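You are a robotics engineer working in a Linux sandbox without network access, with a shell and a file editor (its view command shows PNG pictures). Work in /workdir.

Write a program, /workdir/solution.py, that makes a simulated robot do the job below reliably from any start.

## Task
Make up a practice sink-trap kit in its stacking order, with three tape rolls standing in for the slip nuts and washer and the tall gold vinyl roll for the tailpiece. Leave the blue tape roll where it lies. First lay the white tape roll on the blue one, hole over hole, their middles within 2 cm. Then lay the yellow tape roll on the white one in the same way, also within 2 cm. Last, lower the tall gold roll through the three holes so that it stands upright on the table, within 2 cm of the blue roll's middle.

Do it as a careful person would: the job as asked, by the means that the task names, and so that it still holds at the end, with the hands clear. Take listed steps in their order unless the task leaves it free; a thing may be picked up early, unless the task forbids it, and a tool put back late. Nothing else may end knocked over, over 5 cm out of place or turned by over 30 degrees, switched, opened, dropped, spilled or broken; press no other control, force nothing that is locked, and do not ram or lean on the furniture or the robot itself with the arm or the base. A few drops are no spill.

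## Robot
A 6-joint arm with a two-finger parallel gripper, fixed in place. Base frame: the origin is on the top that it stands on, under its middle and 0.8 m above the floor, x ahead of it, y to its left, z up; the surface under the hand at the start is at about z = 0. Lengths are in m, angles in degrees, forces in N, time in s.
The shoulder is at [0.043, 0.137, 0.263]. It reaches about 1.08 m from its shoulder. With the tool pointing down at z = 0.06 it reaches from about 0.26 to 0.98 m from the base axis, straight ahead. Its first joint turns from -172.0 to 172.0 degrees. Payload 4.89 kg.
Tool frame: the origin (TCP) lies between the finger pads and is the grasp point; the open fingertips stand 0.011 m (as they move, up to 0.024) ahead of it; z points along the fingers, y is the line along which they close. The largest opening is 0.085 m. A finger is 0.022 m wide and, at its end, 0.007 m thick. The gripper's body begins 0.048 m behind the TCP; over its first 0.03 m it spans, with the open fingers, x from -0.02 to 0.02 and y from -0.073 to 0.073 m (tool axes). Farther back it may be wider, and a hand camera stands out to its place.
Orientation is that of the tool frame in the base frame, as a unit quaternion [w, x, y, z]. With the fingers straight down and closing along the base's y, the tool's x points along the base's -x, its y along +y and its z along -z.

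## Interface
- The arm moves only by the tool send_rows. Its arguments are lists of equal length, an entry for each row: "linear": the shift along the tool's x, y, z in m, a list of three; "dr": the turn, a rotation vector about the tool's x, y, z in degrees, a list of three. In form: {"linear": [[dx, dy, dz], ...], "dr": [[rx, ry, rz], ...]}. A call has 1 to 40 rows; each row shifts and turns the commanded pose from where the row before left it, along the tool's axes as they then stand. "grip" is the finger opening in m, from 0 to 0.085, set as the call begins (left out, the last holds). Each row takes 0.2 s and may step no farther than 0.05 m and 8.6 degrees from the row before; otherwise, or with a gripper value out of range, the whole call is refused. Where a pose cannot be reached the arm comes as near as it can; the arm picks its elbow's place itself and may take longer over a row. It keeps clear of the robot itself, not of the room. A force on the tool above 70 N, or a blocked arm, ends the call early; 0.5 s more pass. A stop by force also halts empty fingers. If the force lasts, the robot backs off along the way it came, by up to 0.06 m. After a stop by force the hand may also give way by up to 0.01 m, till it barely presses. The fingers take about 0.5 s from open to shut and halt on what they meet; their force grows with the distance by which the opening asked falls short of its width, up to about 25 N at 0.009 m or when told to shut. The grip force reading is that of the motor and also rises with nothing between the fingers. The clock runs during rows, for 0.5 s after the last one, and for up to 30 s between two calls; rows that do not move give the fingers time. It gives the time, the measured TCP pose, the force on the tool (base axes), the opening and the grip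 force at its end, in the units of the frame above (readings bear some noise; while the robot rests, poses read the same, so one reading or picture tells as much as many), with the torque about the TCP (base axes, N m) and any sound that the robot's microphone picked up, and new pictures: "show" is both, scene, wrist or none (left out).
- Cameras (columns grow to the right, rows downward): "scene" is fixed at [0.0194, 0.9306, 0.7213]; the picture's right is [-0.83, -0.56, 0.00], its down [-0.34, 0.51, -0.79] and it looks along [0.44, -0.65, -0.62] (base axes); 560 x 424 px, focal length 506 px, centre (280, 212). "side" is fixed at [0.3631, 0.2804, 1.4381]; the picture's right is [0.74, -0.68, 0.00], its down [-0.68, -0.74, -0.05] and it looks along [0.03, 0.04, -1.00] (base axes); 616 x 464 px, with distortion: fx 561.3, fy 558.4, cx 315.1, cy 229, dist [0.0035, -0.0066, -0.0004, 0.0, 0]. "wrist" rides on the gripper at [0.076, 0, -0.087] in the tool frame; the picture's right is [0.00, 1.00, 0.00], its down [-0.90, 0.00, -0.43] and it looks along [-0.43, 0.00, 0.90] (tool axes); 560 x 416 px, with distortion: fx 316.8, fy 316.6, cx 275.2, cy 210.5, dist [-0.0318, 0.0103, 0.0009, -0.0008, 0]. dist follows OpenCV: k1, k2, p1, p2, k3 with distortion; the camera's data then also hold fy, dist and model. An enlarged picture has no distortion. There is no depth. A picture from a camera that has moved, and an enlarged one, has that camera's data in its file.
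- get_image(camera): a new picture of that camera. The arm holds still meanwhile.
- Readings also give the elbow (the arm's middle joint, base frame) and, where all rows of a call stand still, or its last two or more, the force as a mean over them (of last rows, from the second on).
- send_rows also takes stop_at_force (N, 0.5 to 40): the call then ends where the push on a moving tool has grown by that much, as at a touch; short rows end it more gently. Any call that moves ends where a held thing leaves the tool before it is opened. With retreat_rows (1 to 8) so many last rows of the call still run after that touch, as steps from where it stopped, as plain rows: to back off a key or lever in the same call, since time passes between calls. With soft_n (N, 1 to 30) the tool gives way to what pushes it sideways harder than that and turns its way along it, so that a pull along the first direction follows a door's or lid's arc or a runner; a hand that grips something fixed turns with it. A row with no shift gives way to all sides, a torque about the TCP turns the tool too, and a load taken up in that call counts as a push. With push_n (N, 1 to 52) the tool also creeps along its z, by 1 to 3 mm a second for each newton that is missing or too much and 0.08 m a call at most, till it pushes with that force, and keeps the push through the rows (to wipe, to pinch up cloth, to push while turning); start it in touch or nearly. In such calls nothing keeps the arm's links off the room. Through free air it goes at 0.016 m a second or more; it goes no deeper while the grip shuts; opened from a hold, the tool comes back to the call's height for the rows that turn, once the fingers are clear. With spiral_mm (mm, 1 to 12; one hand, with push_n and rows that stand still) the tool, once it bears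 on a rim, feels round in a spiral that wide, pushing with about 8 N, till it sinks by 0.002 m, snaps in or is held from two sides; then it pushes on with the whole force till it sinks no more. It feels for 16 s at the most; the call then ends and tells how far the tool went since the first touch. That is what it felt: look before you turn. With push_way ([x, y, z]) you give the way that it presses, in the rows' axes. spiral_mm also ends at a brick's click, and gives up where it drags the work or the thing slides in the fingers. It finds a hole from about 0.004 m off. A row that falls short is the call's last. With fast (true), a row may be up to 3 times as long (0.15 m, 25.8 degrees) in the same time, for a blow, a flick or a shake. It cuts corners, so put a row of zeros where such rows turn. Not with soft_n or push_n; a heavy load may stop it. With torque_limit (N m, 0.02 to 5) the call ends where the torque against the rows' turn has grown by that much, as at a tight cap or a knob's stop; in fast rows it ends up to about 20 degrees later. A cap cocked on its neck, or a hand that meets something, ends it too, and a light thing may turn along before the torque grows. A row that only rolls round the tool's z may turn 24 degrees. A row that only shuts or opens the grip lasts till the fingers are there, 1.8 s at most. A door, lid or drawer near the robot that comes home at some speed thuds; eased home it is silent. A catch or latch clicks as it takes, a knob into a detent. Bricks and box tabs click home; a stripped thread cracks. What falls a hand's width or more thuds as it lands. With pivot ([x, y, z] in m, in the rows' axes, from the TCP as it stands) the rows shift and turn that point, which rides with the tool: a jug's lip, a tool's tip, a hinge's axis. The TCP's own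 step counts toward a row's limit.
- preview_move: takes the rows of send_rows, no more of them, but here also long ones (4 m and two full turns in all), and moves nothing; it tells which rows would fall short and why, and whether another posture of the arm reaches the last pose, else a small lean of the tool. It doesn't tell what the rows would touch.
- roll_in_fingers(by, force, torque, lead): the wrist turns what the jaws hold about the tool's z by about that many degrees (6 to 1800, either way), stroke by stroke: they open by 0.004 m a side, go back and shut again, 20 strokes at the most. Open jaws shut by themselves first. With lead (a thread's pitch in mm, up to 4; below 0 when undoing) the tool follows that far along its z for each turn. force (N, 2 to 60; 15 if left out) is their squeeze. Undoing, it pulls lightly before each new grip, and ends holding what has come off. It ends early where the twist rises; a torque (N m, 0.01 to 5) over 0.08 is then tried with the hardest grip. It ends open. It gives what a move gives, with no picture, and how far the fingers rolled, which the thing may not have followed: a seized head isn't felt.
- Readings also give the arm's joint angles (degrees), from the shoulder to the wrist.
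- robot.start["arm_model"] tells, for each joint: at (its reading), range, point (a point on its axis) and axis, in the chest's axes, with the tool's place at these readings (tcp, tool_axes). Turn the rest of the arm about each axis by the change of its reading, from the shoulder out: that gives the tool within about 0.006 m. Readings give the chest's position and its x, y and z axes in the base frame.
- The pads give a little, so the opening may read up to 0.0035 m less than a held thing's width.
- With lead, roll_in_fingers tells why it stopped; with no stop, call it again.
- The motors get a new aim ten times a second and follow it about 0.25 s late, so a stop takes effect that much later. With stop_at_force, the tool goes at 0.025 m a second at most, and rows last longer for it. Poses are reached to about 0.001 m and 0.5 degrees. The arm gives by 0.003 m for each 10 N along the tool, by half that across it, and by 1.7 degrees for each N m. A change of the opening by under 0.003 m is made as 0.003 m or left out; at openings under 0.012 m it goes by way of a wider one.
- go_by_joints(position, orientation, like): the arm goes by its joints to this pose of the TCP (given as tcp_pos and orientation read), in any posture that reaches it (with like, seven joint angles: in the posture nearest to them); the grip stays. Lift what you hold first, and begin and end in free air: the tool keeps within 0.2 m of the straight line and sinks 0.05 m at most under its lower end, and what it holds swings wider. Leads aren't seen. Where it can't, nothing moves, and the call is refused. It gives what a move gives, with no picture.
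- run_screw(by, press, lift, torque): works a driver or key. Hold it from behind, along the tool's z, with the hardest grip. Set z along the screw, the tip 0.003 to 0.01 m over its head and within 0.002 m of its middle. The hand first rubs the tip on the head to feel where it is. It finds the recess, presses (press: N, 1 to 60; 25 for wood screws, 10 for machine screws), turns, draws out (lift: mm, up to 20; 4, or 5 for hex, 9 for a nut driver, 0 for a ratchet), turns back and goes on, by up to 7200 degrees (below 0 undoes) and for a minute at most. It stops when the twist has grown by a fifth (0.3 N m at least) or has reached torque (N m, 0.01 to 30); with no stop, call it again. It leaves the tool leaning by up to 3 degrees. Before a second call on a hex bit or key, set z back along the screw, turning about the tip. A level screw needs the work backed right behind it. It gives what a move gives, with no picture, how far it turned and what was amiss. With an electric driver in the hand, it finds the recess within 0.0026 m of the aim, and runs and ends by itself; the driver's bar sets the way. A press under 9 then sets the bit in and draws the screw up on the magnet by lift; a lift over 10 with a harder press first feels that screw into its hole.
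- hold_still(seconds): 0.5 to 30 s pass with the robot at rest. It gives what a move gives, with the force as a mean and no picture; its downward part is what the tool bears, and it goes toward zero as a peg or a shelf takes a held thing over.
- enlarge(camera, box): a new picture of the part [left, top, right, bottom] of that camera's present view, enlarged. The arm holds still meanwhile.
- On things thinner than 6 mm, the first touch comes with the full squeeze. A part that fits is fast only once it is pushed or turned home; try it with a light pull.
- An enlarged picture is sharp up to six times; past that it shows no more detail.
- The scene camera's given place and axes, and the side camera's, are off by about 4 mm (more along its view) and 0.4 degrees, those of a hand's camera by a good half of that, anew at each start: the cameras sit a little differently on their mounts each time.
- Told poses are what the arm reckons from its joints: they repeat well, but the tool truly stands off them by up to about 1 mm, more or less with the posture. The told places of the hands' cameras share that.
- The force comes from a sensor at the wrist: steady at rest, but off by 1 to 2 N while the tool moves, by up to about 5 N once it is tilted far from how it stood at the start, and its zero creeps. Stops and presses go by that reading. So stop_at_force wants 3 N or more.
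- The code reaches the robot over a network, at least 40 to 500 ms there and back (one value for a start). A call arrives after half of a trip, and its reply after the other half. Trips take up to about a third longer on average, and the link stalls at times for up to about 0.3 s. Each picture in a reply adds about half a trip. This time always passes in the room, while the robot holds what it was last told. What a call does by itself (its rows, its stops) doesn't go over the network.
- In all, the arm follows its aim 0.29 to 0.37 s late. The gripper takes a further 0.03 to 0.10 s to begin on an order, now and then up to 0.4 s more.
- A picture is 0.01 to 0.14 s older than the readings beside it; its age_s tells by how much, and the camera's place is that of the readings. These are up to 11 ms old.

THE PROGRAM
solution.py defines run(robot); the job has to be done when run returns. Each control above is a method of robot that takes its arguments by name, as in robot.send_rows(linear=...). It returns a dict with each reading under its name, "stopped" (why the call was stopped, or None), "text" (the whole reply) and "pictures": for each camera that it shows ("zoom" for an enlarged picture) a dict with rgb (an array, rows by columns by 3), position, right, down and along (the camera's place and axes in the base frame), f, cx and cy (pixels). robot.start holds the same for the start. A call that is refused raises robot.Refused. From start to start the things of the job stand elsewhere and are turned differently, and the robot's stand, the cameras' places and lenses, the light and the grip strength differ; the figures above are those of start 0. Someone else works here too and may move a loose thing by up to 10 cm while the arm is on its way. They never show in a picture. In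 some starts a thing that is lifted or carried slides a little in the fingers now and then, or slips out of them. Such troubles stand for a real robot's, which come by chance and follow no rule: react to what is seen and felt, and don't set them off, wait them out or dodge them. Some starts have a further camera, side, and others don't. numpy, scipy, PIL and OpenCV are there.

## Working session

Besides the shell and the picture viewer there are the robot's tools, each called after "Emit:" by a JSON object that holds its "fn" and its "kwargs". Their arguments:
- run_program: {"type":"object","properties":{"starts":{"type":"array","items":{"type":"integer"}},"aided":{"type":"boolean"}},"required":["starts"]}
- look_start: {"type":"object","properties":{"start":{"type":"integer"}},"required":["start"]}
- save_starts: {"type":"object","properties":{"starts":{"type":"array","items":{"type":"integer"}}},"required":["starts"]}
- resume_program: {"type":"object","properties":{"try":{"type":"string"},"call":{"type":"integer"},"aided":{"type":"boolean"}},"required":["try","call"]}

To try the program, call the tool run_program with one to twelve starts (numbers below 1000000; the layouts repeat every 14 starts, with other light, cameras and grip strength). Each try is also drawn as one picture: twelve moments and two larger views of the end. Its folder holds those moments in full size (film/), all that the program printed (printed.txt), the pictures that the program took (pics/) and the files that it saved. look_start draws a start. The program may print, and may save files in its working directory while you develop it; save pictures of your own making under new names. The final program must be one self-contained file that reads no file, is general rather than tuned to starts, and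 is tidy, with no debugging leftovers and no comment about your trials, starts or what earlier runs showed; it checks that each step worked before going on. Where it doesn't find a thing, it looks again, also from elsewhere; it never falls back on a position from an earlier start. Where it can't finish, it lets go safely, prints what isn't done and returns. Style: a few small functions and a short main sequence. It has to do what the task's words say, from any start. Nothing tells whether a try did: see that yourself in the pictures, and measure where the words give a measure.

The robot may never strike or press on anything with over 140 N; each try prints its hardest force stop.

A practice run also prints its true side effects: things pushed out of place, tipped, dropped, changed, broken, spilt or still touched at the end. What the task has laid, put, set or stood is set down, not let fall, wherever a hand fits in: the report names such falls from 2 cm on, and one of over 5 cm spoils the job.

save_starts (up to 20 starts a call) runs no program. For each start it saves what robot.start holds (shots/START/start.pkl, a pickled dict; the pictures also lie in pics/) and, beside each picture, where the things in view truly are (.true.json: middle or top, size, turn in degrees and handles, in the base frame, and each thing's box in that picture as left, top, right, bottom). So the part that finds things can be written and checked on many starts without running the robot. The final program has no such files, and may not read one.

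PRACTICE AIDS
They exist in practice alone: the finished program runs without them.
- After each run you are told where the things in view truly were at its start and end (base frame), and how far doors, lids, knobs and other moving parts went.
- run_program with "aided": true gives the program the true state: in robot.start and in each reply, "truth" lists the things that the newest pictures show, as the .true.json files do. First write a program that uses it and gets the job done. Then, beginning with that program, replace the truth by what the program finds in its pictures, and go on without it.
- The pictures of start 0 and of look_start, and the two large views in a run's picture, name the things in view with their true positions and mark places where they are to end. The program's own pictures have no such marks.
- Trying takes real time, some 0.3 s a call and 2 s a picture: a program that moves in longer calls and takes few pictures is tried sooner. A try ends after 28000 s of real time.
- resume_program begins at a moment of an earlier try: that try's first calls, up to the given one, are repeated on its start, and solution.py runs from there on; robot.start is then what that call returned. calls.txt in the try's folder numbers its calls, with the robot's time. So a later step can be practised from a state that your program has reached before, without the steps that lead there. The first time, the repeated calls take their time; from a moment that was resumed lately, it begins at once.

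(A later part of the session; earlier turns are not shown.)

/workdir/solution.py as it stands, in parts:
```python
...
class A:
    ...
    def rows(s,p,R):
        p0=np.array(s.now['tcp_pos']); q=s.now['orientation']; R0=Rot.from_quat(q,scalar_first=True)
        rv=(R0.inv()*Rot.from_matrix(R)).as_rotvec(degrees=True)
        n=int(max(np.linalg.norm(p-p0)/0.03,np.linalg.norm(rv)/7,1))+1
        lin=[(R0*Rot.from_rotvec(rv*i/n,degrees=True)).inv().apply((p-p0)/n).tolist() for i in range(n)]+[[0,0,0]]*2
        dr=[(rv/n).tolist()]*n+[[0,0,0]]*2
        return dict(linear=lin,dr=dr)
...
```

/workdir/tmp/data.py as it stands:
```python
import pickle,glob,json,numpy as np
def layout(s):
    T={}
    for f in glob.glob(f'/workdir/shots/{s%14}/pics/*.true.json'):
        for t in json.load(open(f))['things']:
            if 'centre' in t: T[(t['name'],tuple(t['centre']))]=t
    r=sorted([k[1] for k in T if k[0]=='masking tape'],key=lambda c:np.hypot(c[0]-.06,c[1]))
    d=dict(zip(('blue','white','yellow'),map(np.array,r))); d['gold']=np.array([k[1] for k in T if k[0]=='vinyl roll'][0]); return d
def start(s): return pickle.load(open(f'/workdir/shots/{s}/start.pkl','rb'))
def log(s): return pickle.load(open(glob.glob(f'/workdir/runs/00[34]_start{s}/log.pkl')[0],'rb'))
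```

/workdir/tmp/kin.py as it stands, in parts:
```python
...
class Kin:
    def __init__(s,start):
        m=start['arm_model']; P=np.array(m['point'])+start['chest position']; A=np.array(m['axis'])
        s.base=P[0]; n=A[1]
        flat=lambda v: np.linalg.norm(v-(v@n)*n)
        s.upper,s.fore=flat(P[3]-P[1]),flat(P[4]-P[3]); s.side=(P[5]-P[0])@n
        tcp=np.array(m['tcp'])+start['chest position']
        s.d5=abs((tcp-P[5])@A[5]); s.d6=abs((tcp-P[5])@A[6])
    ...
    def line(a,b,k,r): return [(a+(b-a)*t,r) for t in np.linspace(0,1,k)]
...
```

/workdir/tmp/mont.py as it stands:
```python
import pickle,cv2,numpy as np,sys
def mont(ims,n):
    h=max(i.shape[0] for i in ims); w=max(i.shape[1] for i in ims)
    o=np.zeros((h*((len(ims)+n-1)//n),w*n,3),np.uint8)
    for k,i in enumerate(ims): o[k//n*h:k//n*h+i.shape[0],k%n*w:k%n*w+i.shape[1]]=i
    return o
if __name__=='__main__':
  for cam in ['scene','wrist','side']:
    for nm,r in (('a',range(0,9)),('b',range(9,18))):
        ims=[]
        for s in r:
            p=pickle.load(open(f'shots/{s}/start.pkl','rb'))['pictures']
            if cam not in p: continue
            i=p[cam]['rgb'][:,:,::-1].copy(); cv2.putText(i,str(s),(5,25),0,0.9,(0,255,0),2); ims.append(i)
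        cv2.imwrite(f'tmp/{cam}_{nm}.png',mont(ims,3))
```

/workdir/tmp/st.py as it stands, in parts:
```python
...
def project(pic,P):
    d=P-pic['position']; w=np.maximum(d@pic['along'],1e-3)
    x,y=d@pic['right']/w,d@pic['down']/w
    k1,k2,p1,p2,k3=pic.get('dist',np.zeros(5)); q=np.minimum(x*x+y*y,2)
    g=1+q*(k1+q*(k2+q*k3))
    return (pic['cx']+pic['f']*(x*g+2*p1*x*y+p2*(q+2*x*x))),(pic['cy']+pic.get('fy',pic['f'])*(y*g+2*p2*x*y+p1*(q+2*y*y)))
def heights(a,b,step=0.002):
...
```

```bash
cd /workdir; cat > tmp/pole.py <<'E'
import sys; sys.path.insert(0,'tmp')
from data import *; from st import project; import cv2
from mont import mont
ims=[]
for s,c in ((8,'scene'),(9,'scene'),(14,'scene'),(19,'scene'),(3,'scene'),(8,'side')):
    p=start(s)['pictures'][c]
    x,y=np.meshgrid(np.arange(-.35,.25,.0015),np.arange(.3,-.3,-.0015))
    u,v=project(p,np.dstack([x,y,0*x+.1]))
    im=cv2.remap(p['rgb'],u.astype('f'),v.astype('f'),cv2.INTER_LINEAR)[:,:,::-1]
    im=(255*(im/255.)**.5).astype(np.uint8)
    for g in np.arange(-.3,.31,.1):
        cv2.line(im,(int((g+.35)/.0015),0),(int((g+.35)/.0015),400),(0,255,0) if abs(g)>.01 else (0,0,255),1); cv2.line(im,(0,int((.3-g)/.0015)),(400,int((.3-g)/.0015)),(0,255,0) if abs(g)>.01 else (0,0,255),1)
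    ims.append(im)
cv2.imwrite('tmp/a.png',mont(ims,3))
E
python3 tmp/pole.py
```

```text
(no output)
```

View /workdir/tmp/a.png

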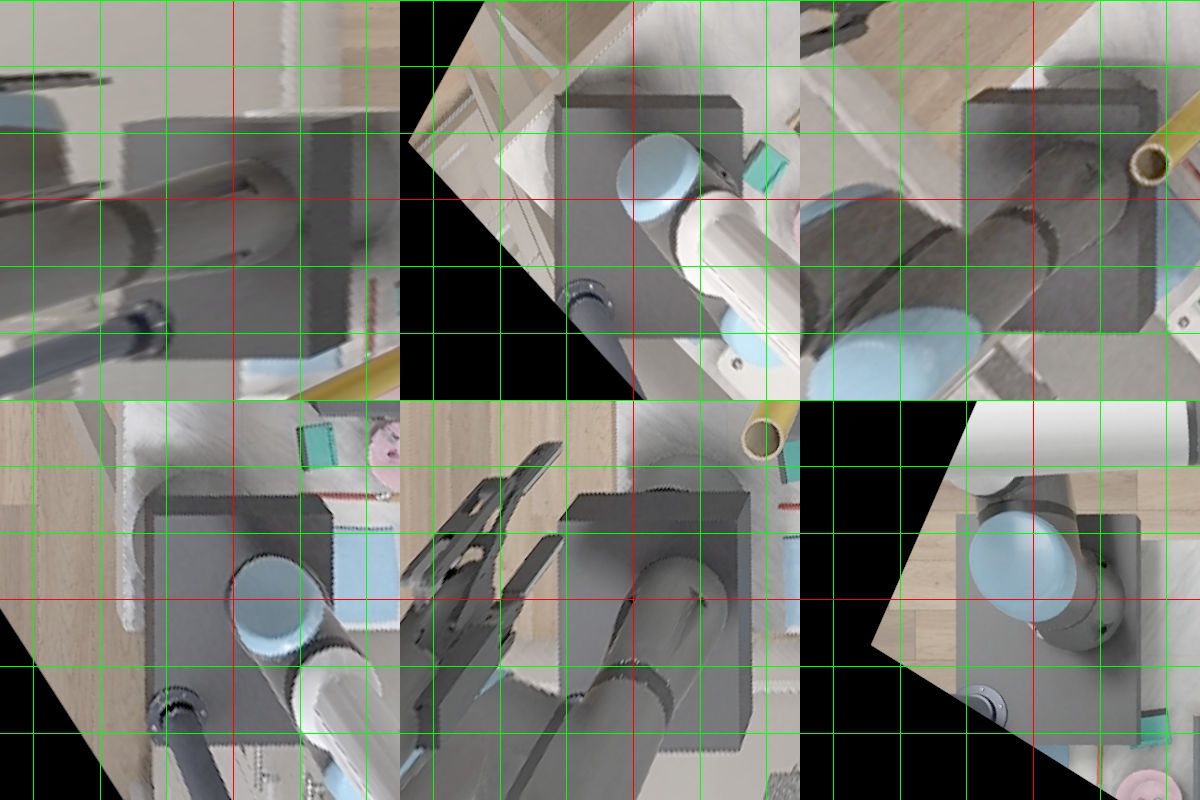

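```bash
cd /workdir
cat > src.py <<'E'
"""Lay the white and the yellow tape roll on the blue one and stand the gold roll in their holes.

A pose of the hand is [x, y, z, yaw, lean]: the TCP, the heading of the hand camera, and the
lean of the fingers about their closing line (degrees). Leaning keeps the pads upright, so it
adds reach and takes the arm round obstacles without tilting what is held.
"""
from collections import namedtuple

import cv2
import numpy as np
from scipy.optimize import least_squares, minimize
from scipy.spatial import cKDTree
from scipy.spatial.transform import Rotation

ROLL_RADIUS, ROLL_CORE, ROLL_HOLE, ROLL_HEIGHT = 0.056, 0.041, 0.038, 0.025
ROLL_WALL = (ROLL_RADIUS + ROLL_HOLE) / 2
TUBE_RADIUS, TUBE_HOLE, TUBE_HEIGHT = 0.0225, 0.0183, 0.305
ROLLS = ("blue", "white", "yellow")
# Warmth is log(red / blue), relative to the table: the tape's range, and its step to the card core.
TAPE = {"blue": (-3.0, -0.45, 0.4), "white": (-0.13, 0.11, 0.12), "yellow": (0.9, 4.0, -0.3)}

UP = np.array([0.0, 0.0, 1.0])
OPEN, STRADDLE = 0.085, 0.044
VIEW_HEIGHT, HOVER = 0.44, 0.10
MAP_CELL, MAP_REACH = 0.01, 1.4
STAND_POLE, STAND_PLATE = (-0.085, -0.16), ((-0.12, -0.22), (0.165, 0.13))
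# Balls (x, y, z, radius in the tool frame) that enclose the hand, its box and its camera.
HAND = np.array(
    [(0, side * y, z, r) for y, z, r in ((0.026, 0.008, 0.013), (0.04, -0.025, 0.02), (0.05, -0.06, 0.025))
     for side in (1, -1)]
    + [(0, 0, z, 0.045) for z in np.arange(-0.08, -0.27, -0.04)]
    + [(-0.042, 0, -0.08, 0.032), (0.085, 0, -0.095, 0.03)])

Thing = namedtuple("Thing", "top axis")  # the middle of its top face, and its axis


class Trouble(Exception):
    """A step did not work out."""


def unit(v):
    return v / np.linalg.norm(v, axis=-1, keepdims=True)


def dot(a, b):
    return np.sum(a * b, axis=-1)


def apart(a, b):
    """The distance between points, seen from above."""
    return np.linalg.norm(np.asarray(a)[..., :2] - np.asarray(b)[..., :2], axis=-1)


def ramp(value, start, end):
    return np.clip((value - start) / (end - start), 0, 1)


def spokes(count, axis=UP):
    """Unit vectors all round an axis."""
    angle = np.linspace(0, 2 * np.pi, count, endpoint=False)[:, None]
    first = unit(np.cross(axis, [1, 0, 0] if abs(axis[0]) < 0.9 else [0, 1, 0]))
    return np.cos(angle) * first + np.sin(angle) * np.cross(axis, first)


def frames(poses):
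    """The tool's axes, as columns, for poses."""
    turns = Rotation.from_euler("ZY", poses[..., 3:].reshape(-1, 2) * [1, -1], degrees=True)
    return (turns.as_matrix() * [-1, 1, -1]).reshape(*poses.shape[:-1], 3, 3)


def raised(pose, by):
    return pose + [0, 0, by, 0, 0]


# ---------------------------------------------------------------- seeing

class View:
    """A picture that can be read at points of the room."""

    def __init__(self, picture):
        self.picture, self.eye, self.rgb = picture, picture["position"], picture["rgb"]
        logs = np.log(self.rgb.astype(np.float32) + 6)
        warmth, light = logs[..., 0] - logs[..., 2], logs[..., 1]
        grey = (abs(warmth) < 0.25) & (light > np.percentile(light, 40))
        self.warmth = warmth - (np.median(warmth[grey]) if grey.any() else 0)
        self.light = light - np.percentile(light, 70)

    def pixels(self, points):
        p, ray = self.picture, points - self.eye
        depth = np.maximum(ray @ p["along"], 1e-3)
        x, y = ray @ p["right"] / depth, ray @ p["down"] / depth
        k1, k2, p1, p2, k3 = p.get("dist", np.zeros(5))
        q = np.minimum(x * x + y * y, 2)
        gain = 1 + q * (k1 + q * (k2 + q * k3))
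        return (p["cx"] + p["f"] * (x * gain + 2 * p1 * x * y + p2 * (q + 2 * x * x)),
                p["cy"] + p.get("fy", p["f"]) * (y * gain + 2 * p2 * x * y + p1 * (q + 2 * y * y)))

    def read(self, layer, points):
        """A layer's values at points; NaN outside the picture."""
        u, v = self.pixels(points)
        return map_coordinates(layer, [v, u], order=1, cval=np.nan)

    def floor_points(self, height, stride):
        """Points at this height, about one for every stride pixels."""
        p = self.picture
        v, u = np.mgrid[0:self.rgb.shape[0]:stride, 0:self.rgb.shape[1]:stride].reshape(2, -1, 1)
        rays = p["along"] + ((u - p["cx"]) * p["right"] + (v - p["cy"]) * p["down"]) / p["f"]
        rays = rays[rays[:, 2] < -0.1]
        points = self.eye + rays * (height - self.eye[2]) / rays[:, 2:]
        return points[(apart(points, [0, 0]) < 1.3) & (apart(points, [0, 0]) > 0.2)]


def roll_score(view, colour, tops, axis=UP, count=24):
    """The share of a roll's top face, tape round a card core, that shows at these places."""
    low, high, step = TAPE[colour]
    ring = lambda layer, radius: view.read(layer, tops[..., None, :] + radius * spokes(count, axis))
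    tape, core = ring(view.warmth, 0.0475), ring(view.warmth, 0.038)
    match = ramp(tape, low - 0.05, low) * ramp(tape, high + 0.05, high) * ramp(core - tape, step / 4, step)
    if colour == "white":
        light = ring(view.light, 0.0475)
        match *= ramp(light, -0.6, -0.3) * ramp(light - ring(view.light, 0.038), 0, 0.15)
        match *= ramp(light - ring(view.light, 0.062), -0.12, 0.02)
    return np.nan_to_num(match).mean(-1)


def tube_score(view, feet, axes=UP):
    """The share of the gold roll's outline that shows if it rises from these feet."""
    feet, axes = feet[..., None, :], axes[..., None, :]
    spine = feet + axes * np.linspace(0.012, TUBE_HEIGHT - 0.012, 12)[:, None]
    across = TUBE_RADIUS * unit(np.cross(axes, spine - view.eye))
    gold = lambda shift: view.read(view.warmth, spine + shift * across)
    inner = np.minimum(gold(0.5), gold(-0.5))
    match = ramp(inner, 0.4, 0.8) * ramp(inner - np.maximum(gold(1.6), gold(-1.6)), 0.1, 0.4)
    return np.nan_to_num(match).mean(-1)


def rim_score(view, tops):
    """The share of the gold roll's open end, a tan rim round a dark hole, that shows at these places."""
    ring = lambda layer, radius: view.read(layer, tops[..., None, :] + radius * spokes(16))
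    match = ramp(ring(view.light, 0.0204) - ring(view.light, 0.015), 0.2, 0.6)
    match *= ramp(ring(view.warmth, 0.0204), 0.05, 0.2) * ramp(ring(view.light, 0.008), -0.3, -0.7)
    return np.nan_to_num(match).mean(-1)


def best_place(score, places):
    """The best of these places, polished in x and y, and its score."""
    if not len(places):
        return None, 0.0
    start = places[np.argmax(score(places))]
    fit = minimize(lambda d: -score(start + [*d, 0]), [0, 0], method="Nelder-Mead",
                   options={"initial_simplex": [[0, 0], [0.003, 0], [0, 0.003]], "xatol": 3e-4, "fatol": 1e-3})
    return start + [*fit.x, 0], -fit.fun


def around(point, radius, step):
    x, y = np.meshgrid(*[np.arange(-radius, radius + step / 2, step)] * 2)
    inside = np.hypot(x, y) <= radius
    return point + np.c_[x[inside], y[inside], 0 * x[inside]]


def edge_rays(view, name, thing, span):
    """Rays to the edge between tape and core, or between the gold roll's rim and hole."""
    radius = TUBE_HOLE if name == "gold" else ROLL_CORE
    offsets, out = np.linspace(-span, span, 33), spokes(72, thing.axis)
    points = thing.top + out[:, None] * (radius + offsets)[:, None]
    if name == "gold":
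        profile, least, valid = view.read(view.light, points), 0.3, True
    else:
        low, high, step = TAPE[name]
        tape = view.read(view.warmth, thing.top + 0.049 * out)
        profile, least = -np.sign(step) * view.read(view.warmth, points), abs(step) * 0.7
        valid = (tape > low) & (tape < high) & (view.read(view.light, thing.top + 0.049 * out) > -1.3)
    slope = np.nan_to_num(gaussian_filter1d(profile, 2, order=1))
    peak = slope.argmax(1)
    valid &= (peak > 1) & (peak < 31) & (np.clip(slope, 0, None).sum(1) > least)
    return unit(points[np.arange(72), peak][valid] - view.eye), radius


def fit_circle(views, name, thing):
    """Fit a thing's top to its edge: x and y from one view, height and tilt too from two."""
    free = 2 if len(views) == 1 else 5
    for span in (0.006, 0.004, 0.004):
        edges = [(view.eye, *edge_rays(view, name, thing, span)) for view in views]
        if sum(len(rays) for _, rays, _ in edges) < 15 * len(views):
            break

        def moved(d, thing=thing):
            d = np.r_[d, np.zeros(5 - free)]
            return Thing(thing.top + d[:3], unit(thing.axis + [d[3], d[4], 0]))

        def misses(d):
            top, axis = moved(d)
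            return np.concatenate([
                np.linalg.norm(eye + rays * ((top - eye) @ axis / (rays @ axis))[:, None] - top, axis=1) - radius
                for eye, rays, radius in edges] + [0.002 * d[3:]])

        thing = moved(least_squares(misses, np.zeros(free), loss="cauchy", f_scale=0.0007).x)
    return thing


def stereo_points(left, right, step=0.002):
    """Points of the room from two hand-camera views taken side by side."""
    baseline = np.linalg.norm(right.eye - left.eye)
    across = unit((right.eye - left.eye) * [1, 1, 0])
    ahead = np.cross(UP, across)
    s, t = np.meshgrid(np.arange(-0.72, 0.6, step), np.arange(-0.6, 0.6, step))
    ground = left.eye * [1, 1, 0] + s[..., None] * across + t[..., None] * ahead
    flat, shown = [], []
    for view in (left, right):
        u, v = np.float32(view.pixels(ground))
        rows, columns = view.rgb.shape[:2]
        flat.append(cv2.remap(view.rgb, u, v, cv2.INTER_LINEAR, borderMode=cv2.BORDER_REPLICATE))
        shown.append((u > 4) & (u < columns - 5) & (v > 3) & (v < 0.59 * rows))  # above the fingers
    used = shown[0].any(1)
    matcher = cv2.StereoSGBM_create(-28, 96, 7, P1=1200, P2=7000, disp12MaxDiff=1, uniquenessRatio=15,
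                                    speckleWindowSize=120, speckleRange=1, mode=cv2.STEREO_SGBM_MODE_HH)
    shift = matcher.compute(flat[0][used], flat[1][used]) / 16
    partner = np.clip(np.arange(s.shape[1]) - shift, 0, s.shape[1] - 1).astype(int)
    good = (shift > -28) & (shift * step > -0.8 * baseline) & shown[0][used]
    good &= np.take_along_axis(shown[1][used], partner, 1)
    ground, shift = ground[used][good], shift[good, None] * step
    return ground + (left.eye - ground) * shift / (baseline + shift)


class Table:
    """What is known of the table: the four things, and the height of everything else."""

    def __init__(self):
        self.things = {}
        self.cells = np.stack(np.meshgrid(*[np.arange(-MAP_REACH, MAP_REACH, MAP_CELL)] * 2, indexing="ij"), -1)
        self.heights = np.full(self.cells.shape[:2], -np.inf)

    def add_points(self, points):
        index = np.rint((points[:, :2] + MAP_REACH) / MAP_CELL).astype(int)
        inside = ((index >= 0) & (index < len(self.cells))).all(1)
        cell, z = np.ravel_multi_index(index[inside].T, self.heights.shape), points[inside, 2]
        order = np.lexsort((z, cell))
        cell, z = cell[order], z[order]
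        backed = cell[:-5] == cell[5:]  # a height counts once six points of its cell reach it
        np.maximum.at(self.heights.ravel(), cell[:-5][backed], z[:-5][backed])
        for name, thing in self.things.items():
            self.heights[apart(self.cells, thing.top) < (0.055 if name == "gold" else 0.07)] = 0
        self.heights[apart(self.cells, [0, 0]) < 0.27] = -np.inf
        self.heights[((self.cells > STAND_PLATE[0]) & (self.cells < STAND_PLATE[1])).all(-1)] = 0.1

    def obstacles(self, without):
        """A tree of points that fill the clutter and the tape rolls."""
        tall = self.heights > 0.022
        levels = [np.c_[self.cells[tall], self.heights[tall] - drop] for drop in np.arange(0, 0.45, 0.015)]
        levels += [thing.top + ROLL_RADIUS * spokes(24) for name, thing in self.things.items()
                   if name in ROLLS and name not in without]
        points = np.vstack(levels)
        return cKDTree(points[points[:, 2] > 0])


# ---------------------------------------------------------------- moving

class Arm:
    """The robot, with a model of its links."""

    def __init__(self, robot):
        self.robot, self.now = robot, robot.start
        model = robot.start["arm_model"]
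        points, axes, tcp = (np.array(model[key]) for key in ("point", "axis", "tcp"))
        self.base = points[0] + robot.start["chest position"]
        self.upper_arm, self.forearm = np.linalg.norm(np.cross(points[[3, 4]] - points[[1, 3]], axes[1]), axis=1)
        self.offset = (points[5] - points[0]) @ axes[1]
        self.wrist, self.hand = abs(axes[[5, 6]] @ (tcp - points[5]))
        self.load = np.zeros((0, 4))  # balls round what is held

    @property
    def frame(self):
        return Rotation.from_quat(np.roll(self.now["orientation"], -1)).as_matrix()

    @property
    def pose(self):
        x, y, z = self.frame.T
        return np.r_[self.now["tcp_pos"], np.degrees([np.arctan2(-y[0], y[1]), np.arctan2(-x[2], -z[2])])]

    def to_polar(self, pose):
        """A pose as radius, bearing, height, yaw from the bearing, and lean."""
        bearing = np.degrees(np.arctan2(*(pose[:2] - self.base[:2])[::-1]))
        return np.array([apart(pose, self.base), bearing, pose[2], (pose[3] - bearing + 195) % 360 - 195, pose[4]])

    def from_polar(self, polar):
        radius, bearing, z, twist, lean = np.asarray(polar, float).T
        return np.stack([self.base[0] + radius * np.cos(np.radians(bearing)),
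                         self.base[1] + radius * np.sin(np.radians(bearing)), z, bearing + twist, lean], -1)

    def posture(self, poses):
        """For each pose: balls round hand, load and links, their radii, the elbow's bend, and if it can be had."""
        axes = frames(poses)
        centre = poses[:, :3] - self.hand * axes[..., 2]
        x, y, _ = (centre - self.base).T
        swing = np.arctan2(y, x) - np.arcsin(np.minimum(self.offset / np.hypot(x, y), 1))
        out = np.c_[np.cos(swing), np.sin(swing), 0 * swing]
        side = np.cross(UP, out)
        link = unit(np.cross(axes[..., 2], side))
        wrist = centre - self.wrist * link
        reach, rise = dot(wrist - self.base, out), wrist[:, 2] - self.base[2]
        a, b, c = self.upper_arm, self.forearm, np.hypot(reach, rise)
        bend = np.degrees(np.arccos(np.clip((c * c - a * a - b * b) / (2 * a * b), -1, 1)))
        lift = np.arctan2(rise, reach) + np.arccos(np.clip((c * c + a * a - b * b) / (2 * a * c), -1, 1))
        elbow = self.base + a * (np.cos(lift)[:, None] * out + np.sin(lift)[:, None] * UP)
        roll = np.degrees(np.arctan2(dot(axes[..., 1], link), dot(axes[..., 1], np.cross(link, axes[..., 2]))))

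        held = np.vstack([HAND, self.load])
        balls, radii = [poses[:, None, :3] + held[:, :3] @ axes.transpose(0, 2, 1)], list(held[:, 3])
        for start, end, count, radius in (
                (centre, wrist, 3, 0.05), (wrist + 0.02 * side, wrist - 0.14 * side, 5, 0.055),
                (wrist - 0.12 * side, elbow, 12, 0.05), (elbow + 0.138 * side, self.base + 0.138 * side, 8, 0.062),
                (elbow, elbow + 0.16 * side, 5, 0.07)):
            balls.append(np.linspace(start, end, count, axis=1))
            radii += [radius] * count
        balls, radii = np.concatenate(balls, 1), np.array(radii)
        possible = (bend > 9) & (bend < 155) & (abs(roll) < 166) & (abs(swing) < np.radians(165))
        possible &= (apart(balls, STAND_POLE) - radii).min(1) > 0.03
        possible &= (balls[:, 6:len(HAND), 2] - HAND[6:, 3]).min(1) > 0.005
        return balls, radii, bend, possible

    def line(self, start, goal, shares):
        a, b = self.to_polar(start), self.to_polar(goal)
        return self.from_polar(a + (b - a) * np.asarray(shares)[:, None])

    def rows(self, poses):
        """The rows that take the tool from where it is through these poses."""
        places = np.vstack([self.now["tcp_pos"], poses[:, :3]])
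        turns = Rotation.from_matrix(np.concatenate([[self.frame], frames(poses)]))
        back = turns[:-1].inv()
        return {"linear": back.apply(np.diff(places, axis=0)).tolist(),
                "dr": (back * turns[1:]).as_rotvec(degrees=True).tolist()}

    def send(self, rows, **options):
        self.now = self.robot.send_rows(**rows, **options)

    def glide(self, goal, **options):
        """Go straight to a pose, easing in and out; slower with something in the hand."""
        step = 0.025 if len(self.load) else 0.04
        while True:
            way = self.line(self.pose, goal, np.linspace(0, 1, 11))
            rows = self.rows(way[1:])
            count = np.pi / 2 * max(10 * np.linalg.norm(rows["linear"], axis=1).max() / step,
                                    10 * np.linalg.norm(rows["dr"], axis=1).max() / 7)
            share = min(1, 35 / max(count, 1))
            ease = np.sin(np.linspace(0, np.pi / 2, int(count * share) + 3)[1:]) ** 2
            self.send(self.rows(self.line(self.pose, goal, share * np.r_[ease, 1, 1])), **options)
            if self.now["stopped"]:
                raise Trouble(f"a move was stopped: {self.now['stopped']}")
            if share == 1:
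                break
        if np.linalg.norm(self.pose[:3] - goal[:3]) > 0.012:
            raise Trouble("the arm fell short of a pose")

    def feel_to(self, goal, step, force):
        """Creep to a pose, and tell whether something was touched first."""
        count = int(min(np.linalg.norm(goal[:3] - self.pose[:3]) / step, 39)) + 1
        self.send(self.rows(self.line(self.pose, goal, np.linspace(0, 1, count + 1)[1:])), stop_at_force=force)
        return bool(self.now["stopped"])

    def grip(self, opening):
        self.send({"linear": [[0, 0, 0]] * 4, "dr": [[0, 0, 0]] * 4}, grip=opening)
        return self.now["finger_gap"]

    def view(self, camera="wrist"):
        return View(self.robot.get_image(camera=camera)["pictures"][camera])


def pose_costs(arm, table, poses, without=()):
    """How near each pose comes to the gold roll, the clutter and the end of the reach."""
    balls, radii, bend, possible = arm.posture(poses)
    cost = np.where(possible, 2 * ramp(bend, 25, 9) ** 2, np.inf)
    gaps = table.obstacles(without).query(balls[possible], distance_upper_bound=0.11)[0] - radii
    cost[possible] += np.sum(np.clip((0.03 - gaps) / 0.015, 0, 4) ** 2, axis=1)
    if "gold" in table.things and "gold" not in without:
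        top, axis = table.things["gold"]
        nearest = top - axis * np.clip((top - balls) @ axis, 0, TUBE_HEIGHT)[..., None]
        gap = (np.linalg.norm(balls - nearest, axis=-1) - radii - TUBE_RADIUS).min(1)
        cost += np.where(gap > 0.012, np.clip((0.065 - gap) / 0.015, 0, None) ** 2, np.inf)
    return cost


def travel(arm, table, goal, without=()):
    """Go to a pose by the best of several ways: straight, or up, across and down."""
    def corner(pose, height, inward):
        polar = arm.to_polar(pose)
        polar[2] = max(polar[2], height)
        options = arm.from_polar(polar - np.outer(np.arange(0, 0.3, 0.02) + inward * (polar[0] > 0.7), [1, 0, 0, 0, 0]))
        return options[np.argmax(arm.posture(options)[2] > 14)]

    start = arm.pose
    ways = [[start, corner(start, height, inward), corner(goal, height, inward), goal]
            for height in np.arange(0.1, 0.56, 0.05) for inward in (0, 0.08, 0.16)]
    paths = np.array([np.vstack([arm.line(a, b, np.linspace(0, 1, count + 1)[1:])
                                 for a, b, count in zip(way, way[1:], (6, 28, 6))]) for way in ways])
    costs = pose_costs(arm, table, paths.reshape(-1, 5), without).reshape(len(ways), -1)
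    costs = np.minimum(costs, 1e4).mean(1) + np.linalg.norm(np.diff(np.array(ways)[..., :3], axis=1), axis=2).sum(1) * 0.3
    for best in np.argsort(costs)[:8]:
        if "would fall short" not in arm.robot.preview_move(**arm.rows(paths[best]))["text"]:
            for corner_pose in ways[best][1:]:
                if np.abs(arm.to_polar(corner_pose) - arm.to_polar(arm.pose)).max() > 0.003 or corner_pose is goal:
                    arm.glide(corner_pose)
            return
    raise Trouble("there is no clear way to a pose")


# ---------------------------------------------------------------- looking

def spot(table, views, name, least):
    """Search whole views for a thing that lies or stands on the table; tell whether it was found."""
    found = []
    for view in views:
        if name == "gold":
            foot, score = best_place(lambda feet: tube_score(view, feet), view.floor_points(0, 3))
            found.append((score, foot if foot is None else foot + TUBE_HEIGHT * UP))
        else:
            top, score = best_place(lambda tops: roll_score(view, name, tops), view.floor_points(ROLL_HEIGHT, 2))
            found.append((score, top))
    score, top = max(found, key=lambda pair: pair[0])
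    if score >= least:
        table.things[name] = Thing(top, UP)
    return score >= least


def measure(table, views, name, radius=0.13, least=0.45):
    """Find a thing near its last place in hand-camera views; tell whether it was found."""
    known = table.things[name]
    score = rim_score if name == "gold" else lambda view, tops: roll_score(view, name, tops)
    found = [best_place(lambda tops: score(view, tops), around(known.top, radius, 0.0025)) for view in views]
    top, best = max(found, key=lambda pair: pair[1])
    if best >= least:
        table.things[name] = fit_circle(views, name, Thing(top, known.axis))
    return best >= least


def look_down(arm, table, point):
    """Take a pair of views from above a point."""
    radius, bearing = arm.to_polar(np.r_[point[:2], 0, 0, 0])[:2]
    stand = np.clip(radius - 0.06, 0.47, 0.74)
    lean = np.clip(np.degrees(np.arctan2(radius - stand, VIEW_HEIGHT)) - 6, -22, 20)
    pose = arm.from_polar([stand, bearing, VIEW_HEIGHT, 0, lean])
    shift = np.r_[0.032 * frames(pose)[:, 1], 0, 0]
    travel(arm, table, pose - shift)
    left = arm.view()
    arm.glide(pose + shift)
    return left, arm.view()


def survey(arm, table):
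    """Find the four things and map the heights round them."""
    fixed = [View(picture) for camera, picture in arm.now["pictures"].items() if camera != "wrist"]
    for name in (*ROLLS, "gold"):
        spot(table, fixed, name, 0.4)
    polar = np.array([arm.to_polar(np.r_[thing.top, 0, 0]) for thing in table.things.values()])
    middle, right = polar[:, 1].mean(), polar[:, 1].min()
    arm.glide(raised(arm.pose, VIEW_HEIGHT - arm.pose[2]))
    pairs = [look_down(arm, table, arm.from_polar([radius, bearing, 0, 0, 0]))
             for radius, bearing in ((0.33, middle), (0.36, right - 25), (0.62, right - 15), (0.62, middle), (0.9, middle))]
    for name in ROLLS:
        spot(table, [pair[0] for pair in pairs], name, 0.6)
    for pair in pairs:
        table.add_points(stereo_points(*pair))


def locate(arm, table, name):
    """Look at a thing from above."""
    views = look_down(arm, table, table.things[name].top)
    if not measure(table, views, name):
        raise Trouble(f"the {name} roll is not to be seen")
    table.add_points(stereo_points(*views))
    return table.things[name]


def watch_tube(arm, table):
    """Tell whether the fixed camera shows the gold roll at a new place."""
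    view, old = arm.view("scene"), table.things["gold"]
    foot = old.top - TUBE_HEIGHT * UP
    new, score = best_place(lambda feet: tube_score(view, feet), around(foot, 0.13, 0.006))
    moved = score > 0.5 and apart(new, foot) > 0.02 and score > tube_score(view, foot) + 0.15
    if moved:
        table.things["gold"] = Thing(new + TUBE_HEIGHT * UP, UP)
    return moved


# ---------------------------------------------------------------- handling

def grasp_poses(name, top, grasps):
    """Poses for grasps (yaw, lean, side): on a tape roll's wall, or round the gold roll's top."""
    yaw, lean, side = np.atleast_2d(grasps).T
    poses = np.c_[np.tile(top, (len(yaw), 1)), yaw, lean]
    axes, tilt = frames(poses), np.radians(abs(lean))
    if name == "gold":
        poses[:, 2] -= 0.015 + 0.02 * np.sin(tilt)
    else:
        poses[:, :2] += ROLL_WALL * side[:, None] * axes[:, :2, 1] - 0.012 * axes[:, :2, 2]
        poses[:, 2] += 0.023 * np.cos(tilt) + 0.011 * np.sin(tilt) + 0.003 - ROLL_HEIGHT
    return poses


YAWS, LEANS, SIDES = np.arange(-180, 180, 6), np.arange(-44, 45, 4), (-1, 1)
GRASPS = np.stack(np.meshgrid(YAWS, LEANS, SIDES, indexing="ij"), -1).astype(float)


def grasp_costs(arm, table, name, top, grasps):
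    poses = grasp_poses(name, top, grasps.reshape(-1, 3))
    twist = (poses[:, 3] - arm.to_polar(np.r_[top, 0, 0])[1] + 195) % 360 - 180
    cost = pose_costs(arm, table, poses, [n for n, t in table.things.items() if n == name or apart(t.top, top) < 0.03])
    cost[~arm.posture(raised(poses, HOVER))[3]] = np.inf
    return (cost + (poses[:, 4] / 28) ** 2 + (twist / 250) ** 2).reshape(grasps.shape[:-1])


def choose_grasp(arm, table, name, goal):
    """The grasp that suits both the thing's place and its goal."""
    cost = grasp_costs(arm, table, name, table.things[name].top, GRASPS)
    cost += grasp_costs(arm, table, name, goal, GRASPS).min(0)
    if not np.isfinite(cost.min()):
        raise Trouble(f"there is no clear grasp on the {name} roll")
    return GRASPS[np.unravel_index(cost.argmin(), cost.shape)]


def pick(arm, table, name, goal):
    """Take a thing and lift it; give the grasp."""
    for _ in range(4):
        watch_tube(arm, table)
        seen = table.things[name]
        grasp = choose_grasp(arm, table, name, goal)
        pose = grasp_poses(name, seen.top, grasp)[0]
        travel(arm, table, raised(pose, 0.07 if name == "gold" else HOVER))
        if not measure(table, [arm.view()], name):
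            locate(arm, table, name)
        elif apart(seen.top, table.things[name].top) < 0.015 and (name == "gold" or not watch_tube(arm, table)):
            break
    else:
        raise Trouble(f"the {name} roll does not stay put")
    pose = grasp_poses(name, table.things[name].top, grasp)[0]
    arm.glide(raised(pose, 0.04), grip=OPEN if name == "gold" else STRADDLE)
    if arm.feel_to(pose, 0.004, 5):
        raise Trouble(f"the fingers met something at the {name} roll")
    gap = arm.grip(0)
    width = 2 * TUBE_RADIUS if name == "gold" else ROLL_RADIUS - ROLL_HOLE
    if abs(gap - width) > 0.008:
        raise Trouble(f"the fingers did not shut on the {name} roll")
    top = table.things.pop(name).top
    if name == "gold":
        balls = np.c_[top - np.outer(np.linspace(0, TUBE_HEIGHT - 0.02, 10), UP), np.full(10, 0.025)]
    else:
        balls = np.c_[top - 0.0125 * UP + 0.045 * spokes(12), np.full(12, 0.015)]
    arm.load = np.c_[(balls[:, :3] - pose[:3]) @ frames(pose), balls[:, 3]]
    arm.glide(raised(pose, HOVER))
    return grasp


def place(arm, table, name, grasp, base, rise):
    """Set the held thing down with its top so far above the base roll's top."""
    for _ in range(4):
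        seen = table.things[base]
        grasps = np.array([[yaw, *grasp[1:]] for yaw in YAWS])
        load, arm.load = arm.load, arm.load[:0]
        grasp = grasps[grasp_costs(arm, table, name, seen.top + rise * UP, grasps).argmin()]
        arm.load = load
        travel(arm, table, raised(grasp_poses(name, seen.top + rise * UP, grasp)[0], 0.12))
        measure(table, [arm.view()], base, least=0.3)
        if apart(seen.top, table.things[base].top) < 0.015 and (name == "gold" or not watch_tube(arm, table)):
            break
    top = table.things[base].top + rise * UP
    pose = grasp_poses(name, top, grasp)[0]
    arm.glide(raised(pose, 0.11 if name == "gold" else 0.03))
    touched = arm.feel_to(raised(pose, 0.006), 0.005, 4) or arm.feel_to(raised(pose, -0.005), 0.001, 3)
    arm.grip(OPEN if name == "gold" else STRADDLE)
    arm.load = arm.load[:0]
    table.things[name] = Thing(top, UP)
    arm.glide(raised(pose, 0.07 if name == "gold" else HOVER))
    arm.grip(OPEN)


def level(table, name, height):
    table.things[name] = Thing(np.r_[table.things[name].top[:2], height], UP)


def run(robot):
    arm, table = Arm(robot), Table()
    try:
        survey(arm, table)
        locate(arm, table, "blue")
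        level(table, "blue", ROLL_HEIGHT)
        for layer, (name, base) in enumerate((("white", "blue"), ("yellow", "white")), 2):
            locate(arm, table, name)
            level(table, name, ROLL_HEIGHT)
            grasp = pick(arm, table, name, table.things[base].top + ROLL_HEIGHT * UP)
            place(arm, table, name, grasp, base, ROLL_HEIGHT)
            locate(arm, table, name)
            level(table, name, layer * ROLL_HEIGHT)
        rise = TUBE_HEIGHT - 3 * ROLL_HEIGHT
        grasp = pick(arm, table, "gold", table.things["yellow"].top + rise * UP)
        place(arm, table, "gold", grasp, "yellow", rise)
        arm.view()
    except Trouble as trouble:
        print("Not done:", trouble)
E
sed -i 's/^from scipy.optimize import/from scipy.ndimage import gaussian_filter1d, map_coordinates\nfrom scipy.optimize import/' src.py
cat > tmp/t1.py <<'E'
import sys,time; sys.path[:0]=['tmp','.']
from data import *; from src import *
np.set_printoptions(precision=1,suppress=True,linewidth=200)
for s in range(20):
    T=layout(s); st=start(s); o=[]; t0=time.time()
    for cam in ('scene','side'):
        v=View(st['pictures'][cam])
        for n in ROLLS:
            p,sc=best_place(lambda t:roll_score(v,n,t),v.floor_points(.025,2)); o.append('%s %.2f %4.0f'%(n[0],sc,1000*apart(p,T[n])))
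        p,sc=best_place(lambda t:tube_score(v,t),v.floor_points(0,3)); o.append('g %.2f %4.0f |'%(sc,1000*apart(p,T['gold'])))
    print('%2d'%s,*o,'%.1f'%(time.time()-t0))
for s in range(14):
    T=layout(s); L=log(s); o=[]
    for k,n in ((0,'blue'),(2,'white'),(4,'yellow'),(6,'gold')):
        tb=Table(); z=.305 if n=='gold' else .025
        vs=[View(L[k+i]['pictures']['wrist']) for i in (0,1)]
        tb.things[n]=Thing(T[n]*[1,1,0]+[.03,.02,z],UP); ok=measure(tb,vs,n); a=tb.things[n]
        tb.things[n]=Thing(T[n]*[1,1,0]+[.03,.02,z],UP); ok=measure(tb,vs[:1],n); b=tb.things[n]
        sc=rim_score(vs[0],b.top) if n=='gold' else roll_score(vs[0],n,b.top)
        o.append('%s %.2f e%4.1f z%5.1f t%4.1f one%4.1f |'%(n[0],sc,1000*apart(a.top,T[n]),1000*(a.top[2]-z),np.degrees(np.arccos(a.axis[2])),1000*apart(b.top,T[n])))
    print('%2d'%s,*o)
E
python3 tmp/t1.py
```

```text
 0 b 1.00   16 w 1.00   13 y 1.00   14 g 1.00   19 | b 0.67    3 w 0.95    3 y 1.00    6 g 0.27   14 | 2.7
 1 b 1.00    5 w 0.97    7 y 1.00    2 g 1.00    4 | b 1.00    6 w 1.00    4 y 1.00    6 g 0.25  524 | 2.2
 2 b 1.00   12 w 1.00    8 y 1.00    9 g 1.00    7 | b 1.00   11 w 1.00    8 y 1.00   12 g 0.25  491 | 2.5
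 3 b 1.00    8 w 1.00    6 y 1.00    7 g 1.00    9 | b 0.96    8 w 0.99    5 y 1.00   10 g 0.33  299 | 2.3
 4 b 1.00    3 w 0.94    2 y 1.00    2 g 1.00    9 | b 1.00    3 w 1.00    2 y 1.00    3 g 0.33   34 | 2.7
 5 b 1.00    4 w 1.00    3 y 1.00    6 g 1.00    1 | b 0.88    8 w 1.00    4 y 1.00    8 g 0.25  295 | 2.7
 6 b 1.00    9 w 0.94    8 y 0.89    6 g 1.00    9 | b 1.00    8 w 1.00    7 y 1.00    6 g 0.33  428 | 2.8
 7 b 1.00    7 w 1.00    4 y 1.00    6 g 1.00    3 | b 1.00    1 w 1.00    2 y 1.00    3 g 0.33  235 | 2.4
 8 b 1.00   27 w 0.85   19 y 1.00   17 g 1.00   24 | b 1.00    3 w 1.00    4 y 1.00    3 g 0.25  450 | 2.7
 9 b 1.00   18 w 0.84   18 y 1.00   20 g 1.00   15 | b 1.00    5 w 1.00    7 y 1.00    4 g 0.33  388 | 1.9
10 b 1.00    6 w 1.00    4 y 1.00   10 g 1.00   10 | b 0.66    1 w 0.98    2 y 1.00    3 g 0.70   44 | 2.1
11 b 1.00    3 w 0.94    2 y 1.00    5 g 1.00    7 | b 1.00    4 w 1.00    1 y 1.00    5 g 0.25  390 | 2.2
12 b 1.00   15 w 1.00   10 y 1.00   19 g 0.83    7 | b 0.49    6 w 0.88    7 y 1.00    4 g 0.25  313 | 1.9
13 b 1.00    0 w 0.88    4 y 0.95    1 g 1.00    3 | b 1.00    2 w 1.00    3 y 1.00    2 g 0.32  272 | 1.9
14 b 1.00    8 w 0.91   13 y 1.00    8 g 1.00    7 | b 1.00    2 w 1.00    1 y 1.00    4 g 0.25  369 | 2.1
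15 b 1.00    4 w 0.97    3 y 1.00    6 g 1.00   23 | b 1.00   12 w 0.86    9 y 1.00    9 g 0.25  482 | 1.9
16 b 1.00    4 w 0.94    1 y 0.48   16 g 1.00    7 | b 0.88    5 w 0.97    3 y 1.00    5 g 0.25  530 | 2.3
17 b 1.00   22 w 0.93   20 y 0.77   19 g 1.00   25 | b 1.00    1 w 1.00    2 y 1.00    3 g 0.25  310 | 2.1
18 b 0.96    5 w 0.95    4 y 1.00    4 g 1.00   37 | b 1.00    3 w 1.00    2 y 1.00    5 g 0.25  342 | 2.0
19 b 1.00    1 w 0.87    5 y 0.98    6 g 1.00   16 | b 1.00    8 w 0.94    5 y 1.00   11 g 0.25  272 | 2.3
 0 b 1.00 e 1.3 z  6.1 t 3.0 one 1.4 | w 1.00 e 1.3 z -5.2 t 5.0 one 0.9 | y 1.00 e 1.3 z  6.3 t 2.0 one 1.4 | g 1.00 e 0.8 z  2.3 t 1.5 one 1.9 |
 1 b 1.00 e 1.6 z  2.7 t 3.2 one 2.5 | w 1.00 e 3.7 z -9.0 t 3.4 one 2.4 | y 1.00 e 2.9 z  3.8 t 2.2 one 2.1 | g 1.00 e 2.5 z -2.7 t 1.2 one 1.4 |
 2 b 1.00 e 2.5 z  5.7 t 3.6 one 2.7 | w 1.00 e 2.4 z -8.9 t 4.6 one 2.4 | y 1.00 e 4.9 z  6.4 t 1.9 one 2.2 | g 1.00 e 1.9 z -1.2 t 0.7 one 1.5 |
 3 b 1.00 e 1.2 z  8.6 t 1.0 one 1.7 | w 1.00 e 2.7 z -7.3 t 4.7 one 2.4 | y 1.00 e 2.4 z  5.5 t 1.6 one 2.7 | g 1.00 e 1.5 z  1.9 t 1.8 one 2.2 |
 4 b 1.00 e 2.0 z  4.4 t 3.3 one 1.1 | w 1.00 e 1.9 z -6.8 t 5.5 one 1.0 | y 1.00 e 1.5 z  6.8 t 1.8 one 2.3 | g 0.99 e 2.4 z -0.0 t 1.4 one 2.2 |
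 5 b 1.00 e 1.6 z  9.9 t 0.6 one 2.5 | w 1.00 e 4.0 z -7.5 t 5.0 one 3.0 | y 1.00 e 1.8 z  6.0 t 1.3 one 3.4 | g 1.00 e 1.9 z  2.3 t 1.7 one 3.2 |
 6 b 1.00 e 5.1 z  7.1 t 0.3 one 3.7 | w 1.00 e 0.9 z-16.1 t 3.2 one 3.1 | y 1.00 e 5.5 z  2.8 t 1.3 one 4.6 | g 1.00 e 0.8 z -3.3 t 0.2 one 2.7 |
 7 b 1.00 e 6.1 z  5.9 t 5.0 one 4.5 | w 1.00 e 2.8 z -7.6 t 2.6 one 4.5 | y 1.00 e 6.0 z  5.5 t 2.6 one 4.4 | g 0.97 e 3.7 z -0.5 t 0.6 one 3.8 |
 8 b 1.00 e 1.8 z -0.7 t 2.9 one 1.5 | w 1.00 e 1.1 z-11.1 t 5.7 one 2.4 | y 1.00 e 3.8 z -0.1 t 1.3 one 3.5 | g 1.00 e 1.3 z -4.1 t 1.6 one 2.8 |
 9 b 1.00 e 4.2 z 14.6 t 5.4 one 2.0 | w 1.00 e 0.8 z  0.3 t 3.4 one 0.6 | y 1.00 e 4.5 z 13.6 t 3.9 one 1.2 | g 0.96 e 2.7 z  7.1 t 0.5 one 1.5 |
10 b 1.00 e 0.9 z  0.6 t 3.0 one 1.3 | w 1.00 e 2.9 z-10.9 t 4.7 one 0.5 | y 1.00 e 2.7 z  5.7 t 1.0 one 0.8 | g 0.98 e 2.4 z -2.2 t 2.1 one 1.5 |
11 b 1.00 e 1.9 z  6.3 t 3.2 one 2.7 | w 1.00 e 5.0 z-11.0 t 3.4 one 3.0 | y 1.00 e 1.5 z  4.7 t 2.0 one 3.0 | g 1.00 e 3.4 z -1.4 t 1.0 one 2.8 |
12 b 1.00 e 2.1 z 10.4 t 4.9 one 1.8 | w 1.00 e 2.0 z -3.4 t 5.4 one 1.6 | y 1.00 e 3.0 z  9.0 t 3.4 one 1.5 | g 1.00 e 1.2 z  4.6 t 0.3 one 2.0 |
13 b 1.00 e 0.8 z 16.8 t 1.4 one 3.1 | w 1.00 e 5.8 z -8.0 t 2.9 one 3.6 | y 1.00 e 2.2 z 10.3 t 3.4 one 3.3 | g 1.00 e 4.0 z  1.6 t 0.4 one 4.7 |
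```

```bash
cd /workdir; cat > dev_hook.py <<'E'


# ================= dev hook =================
import pickle, sys, traceback
_run = run
class _Spy:
    def __init__(self, robot):
        self._r, self.start, self.Refused, self.log, self.pics = robot, robot.start, robot.Refused, [], []
        self.log.append(dict(call="start", stack=[], kw={}, out={k: v for k, v in robot.start.items() if k != "pictures"}))
    def __getattr__(self, name):
        def call(**kw):
            out = getattr(self._r, name)(**kw)
            stack = [f.name for f in traceback.extract_stack()[:-1]]
            stack = stack[stack.index("_main") + 2:] if "_main" in stack else stack
            self.log.append(dict(call=name, stack=stack, kw=kw, out={k: v for k, v in out.items() if k != "pictures"},
                                 pics=out.get("pictures") if _KEEP else None,
                                 things={n: (t.top.copy(), np.array(t.axis)) for n, t in _T[0].things.items()} if _T else {}))
            return out
        return call
_T, _KEEP = [], True
_init = Table.__init__
def _new_init(self, *a):
    _init(self, *a); _T[:] = [self]
Table.__init__ = _new_init
def _main(spy):
    _run(spy)
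def run(robot):
    spy = _Spy(robot)
    try:
        _main(spy)
    finally:
        pickle.dump(dict(log=spy.log, heights=_T[0].heights.astype("f2") if _T else None), open("log.pkl", "wb"))
E
cat > mk.sh <<'E'
cd /workdir
if [ "$1" = dev ]; then cat src.py dev_hook.py > solution.py; else cp src.py solution.py; fi
python3 -m py_compile solution.py
E
cat > tmp/show.py <<'E'
import pickle,sys,glob,numpy as np
sys.path[:0]=['/workdir']
from scipy.spatial.transform import Rotation
def load(r): return pickle.load(open(glob.glob(f'/workdir/runs/{r}*/log.pkl')[0] if '/' not in r else r,'rb'))
def pose(o):
    x,y,z=Rotation.from_quat(np.roll(o['orientation'],-1)).as_matrix().T
    return '%.3f %.3f %.3f y%4.0f l%3.0f'%(*o['tcp_pos'],*np.degrees([np.arctan2(-y[0],y[1]),np.arctan2(-x[2],-z[2])]))
def truth(o):
    return [(t['name'][0],*t['centre'],t['tilt']) for t in o.get('truth',[]) if t['name'] in('masking tape','vinyl roll')]
if __name__=='__main__':
    D=pickle.load(open(f'/workdir/runs/{sys.argv[1]}/log.pkl','rb')); a=int(sys.argv[2]) if len(sys.argv)>2 else 0; b=int(sys.argv[3]) if len(sys.argv)>3 else 999
    seen=[]
    for i,e in enumerate(D['log']):
        o=e['out']; new=[t for t in truth(o) if not any(t[0]==s[0] and np.linalg.norm(np.subtract(t[1:4],s[1:4]))<.002 and abs(t[4]-s[4])<2 for s in seen)]; seen+=new
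        if not a<=i<=b: continue
        st='/'.join(s for s in e['stack'] if s not in('send','<listcomp>'))
        if e['call']=='send_rows': print(i,'%.0fs'%o['time_s'],st,pose(o),'g%.4f'%o['finger_gap'],'F',o['force'],o['stopped'] or '',o.get('sound',''),*new)
        elif new or 'would fall' in o['text']: print(i,st,e['call'],o['text'][:100] if 'would fall' in o['text'] else '',*new)
E
sh mk.sh dev
```

```text
(no output)
```

Emit:
{"fn": "run_program", "kwargs": {"starts": [0,1], "aided": true}}

```text
start 0: the program ran to its end; ended at 213 s after 130 calls; force stops 0; side effects: none; picture: runs/006_start0/film.png
truly, at the start (base frame, m): masking tape middle [0.395, 0.517, 0.013], turned 106.0 degrees; masking tape middle [0.564, 0.231, 0.013], turned -135.0 degrees; masking tape middle [0.685, 0.561, 0.013], turned 128.0 degrees; vinyl roll middle [0.347, 0.226, 0.153], turned 33.0 degrees; craft table top [0.693, 0.297, 0.0], turned -135.0 degrees; blank tumbler middle [0.438, -0.049, 0.103], turned -135.0 degrees; weeding pen middle [0.632, 0.124, 0.007], turned -24.0 degrees; tumbler cradle middle [0.336, 0.06, 0.021], turned -135.0 degrees; weeding pen button middle [0.658, 0.186, 0.006], slid to -0.0 (shut 0.0, open 0.005); snowflake tumbler middle [0.708, 0.301, 0.037], turned -156.0 degrees; long vinyl strip middle [0.673, 0.316, 0.012], its own corners [[0.682, 0.266, 0.027], [0.661, 0.378, 0.002], [0.667, 0.379, 0.001], [0.683, 0.266, 0.021]], 100% lying open; vinyl overhang middle [0.667, 0.395, 0.036], its own corners [[0.664, 0.399, 0.0], [0.664, 0.399, 0.0], [0.668, 0.391, 0.0], [0.668, 0.391, 0.0]], 39% lying open
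truly, at the end (base frame, m): masking tape middle [0.565, 0.232, 0.038], turned 144.0 degrees; masking tape middle [0.564, 0.231, 0.013], turned -135.0 degrees; masking tape middle [0.564, 0.234, 0.063], turned 68.0 degrees; vinyl roll middle [0.558, 0.233, 0.153], turned 21.0 degrees; snowflake tumbler middle [0.708, 0.301, 0.037], turned -156.0 degrees; weeding pen button middle [0.658, 0.186, 0.006], slid to -0.0 (shut 0.0, open 0.005); vinyl overhang middle [0.667, 0.395, 0.036], its own corners [[0.664, 0.399, 0.0], [0.664, 0.399, 0.0], [0.668, 0.391, 0.0], [0.668, 0.391, 0.0]], 39% lying open; weeding pen middle [0.632, 0.124, 0.007], turned -24.0 degrees; blank tumbler middle [0.438, -0.049, 0.103], turned -135.0 degrees; vinyl sheet middle [0.726, 0.03, 0.0], its own corners [[0.607, 0.165, 0.0], [0.57, -0.061, 0.0], [0.846, -0.106, 0.0], [0.882, 0.12, 0.0]], 100% lying open; tumbler cradle middle [0.336, 0.06, 0.021], turned -135.0 degrees
truly, parts that move: weeding pen button slides from 0 (shut) to 5 (open) mm: -0 at the start, -0 to -0 on the way, -0 at the end; alcohol spray trigger turns from 0 (shut) to 20 (open) degrees: -0 at the start, -0 to -0 on the way, -0 at the end; UV lamp key slides from 0 (shut) to 2 (open) mm: -0 at the start, -0 to -0 on the way, -0 at the end

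start 1: the program ran to its end; ended at 201 s after 124 calls; force stops 0; side effects: none; picture: runs/006_start1/film.png
truly, at the start (base frame, m): masking tape middle [-0.016, 0.692, 0.013], turned -158.0 degrees; masking tape middle [0.154, 0.669, 0.013], turned -90.0 degrees; masking tape middle [0.026, 1.043, 0.013], turned 121.0 degrees; vinyl roll middle [0.265, 0.504, 0.153], turned -112.0 degrees
truly, at the end (base frame, m): masking tape middle [0.153, 0.669, 0.038], turned -120.0 degrees; masking tape middle [0.154, 0.669, 0.013], turned -90.0 degrees; masking tape middle [0.153, 0.672, 0.063], turned 19.0 degrees; vinyl roll middle [0.155, 0.672, 0.153], turned -99.0 degrees; vinyl overhang middle [0.242, 0.751, 0.036], its own corners [[0.238, 0.752, 0.0], [0.238, 0.752, 0.0], [0.247, 0.749, 0.0], [0.247, 0.749, 0.0]], 39% lying open; snowflake tumbler middle [0.338, 0.713, 0.037], turned -112.0 degrees; weeding pen button middle [0.384, 0.597, 0.006], slid to -0.0 (shut 0.0, open 0.005)
truly, parts that move: alcohol spray trigger turns from 0 (shut) to 20 (open) degrees: -0 at the start, -0 to -0 on the way, -0 at the end; weeding pen button slides from 0 (shut) to 5 (open) mm: -0 at the start, -0 to -0 on the way, -0 at the end; heat gun switch turns from -12 (shut) to 12 (open) degrees: -12 at the start, -12 to -12 on the way, -12 at the end
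```

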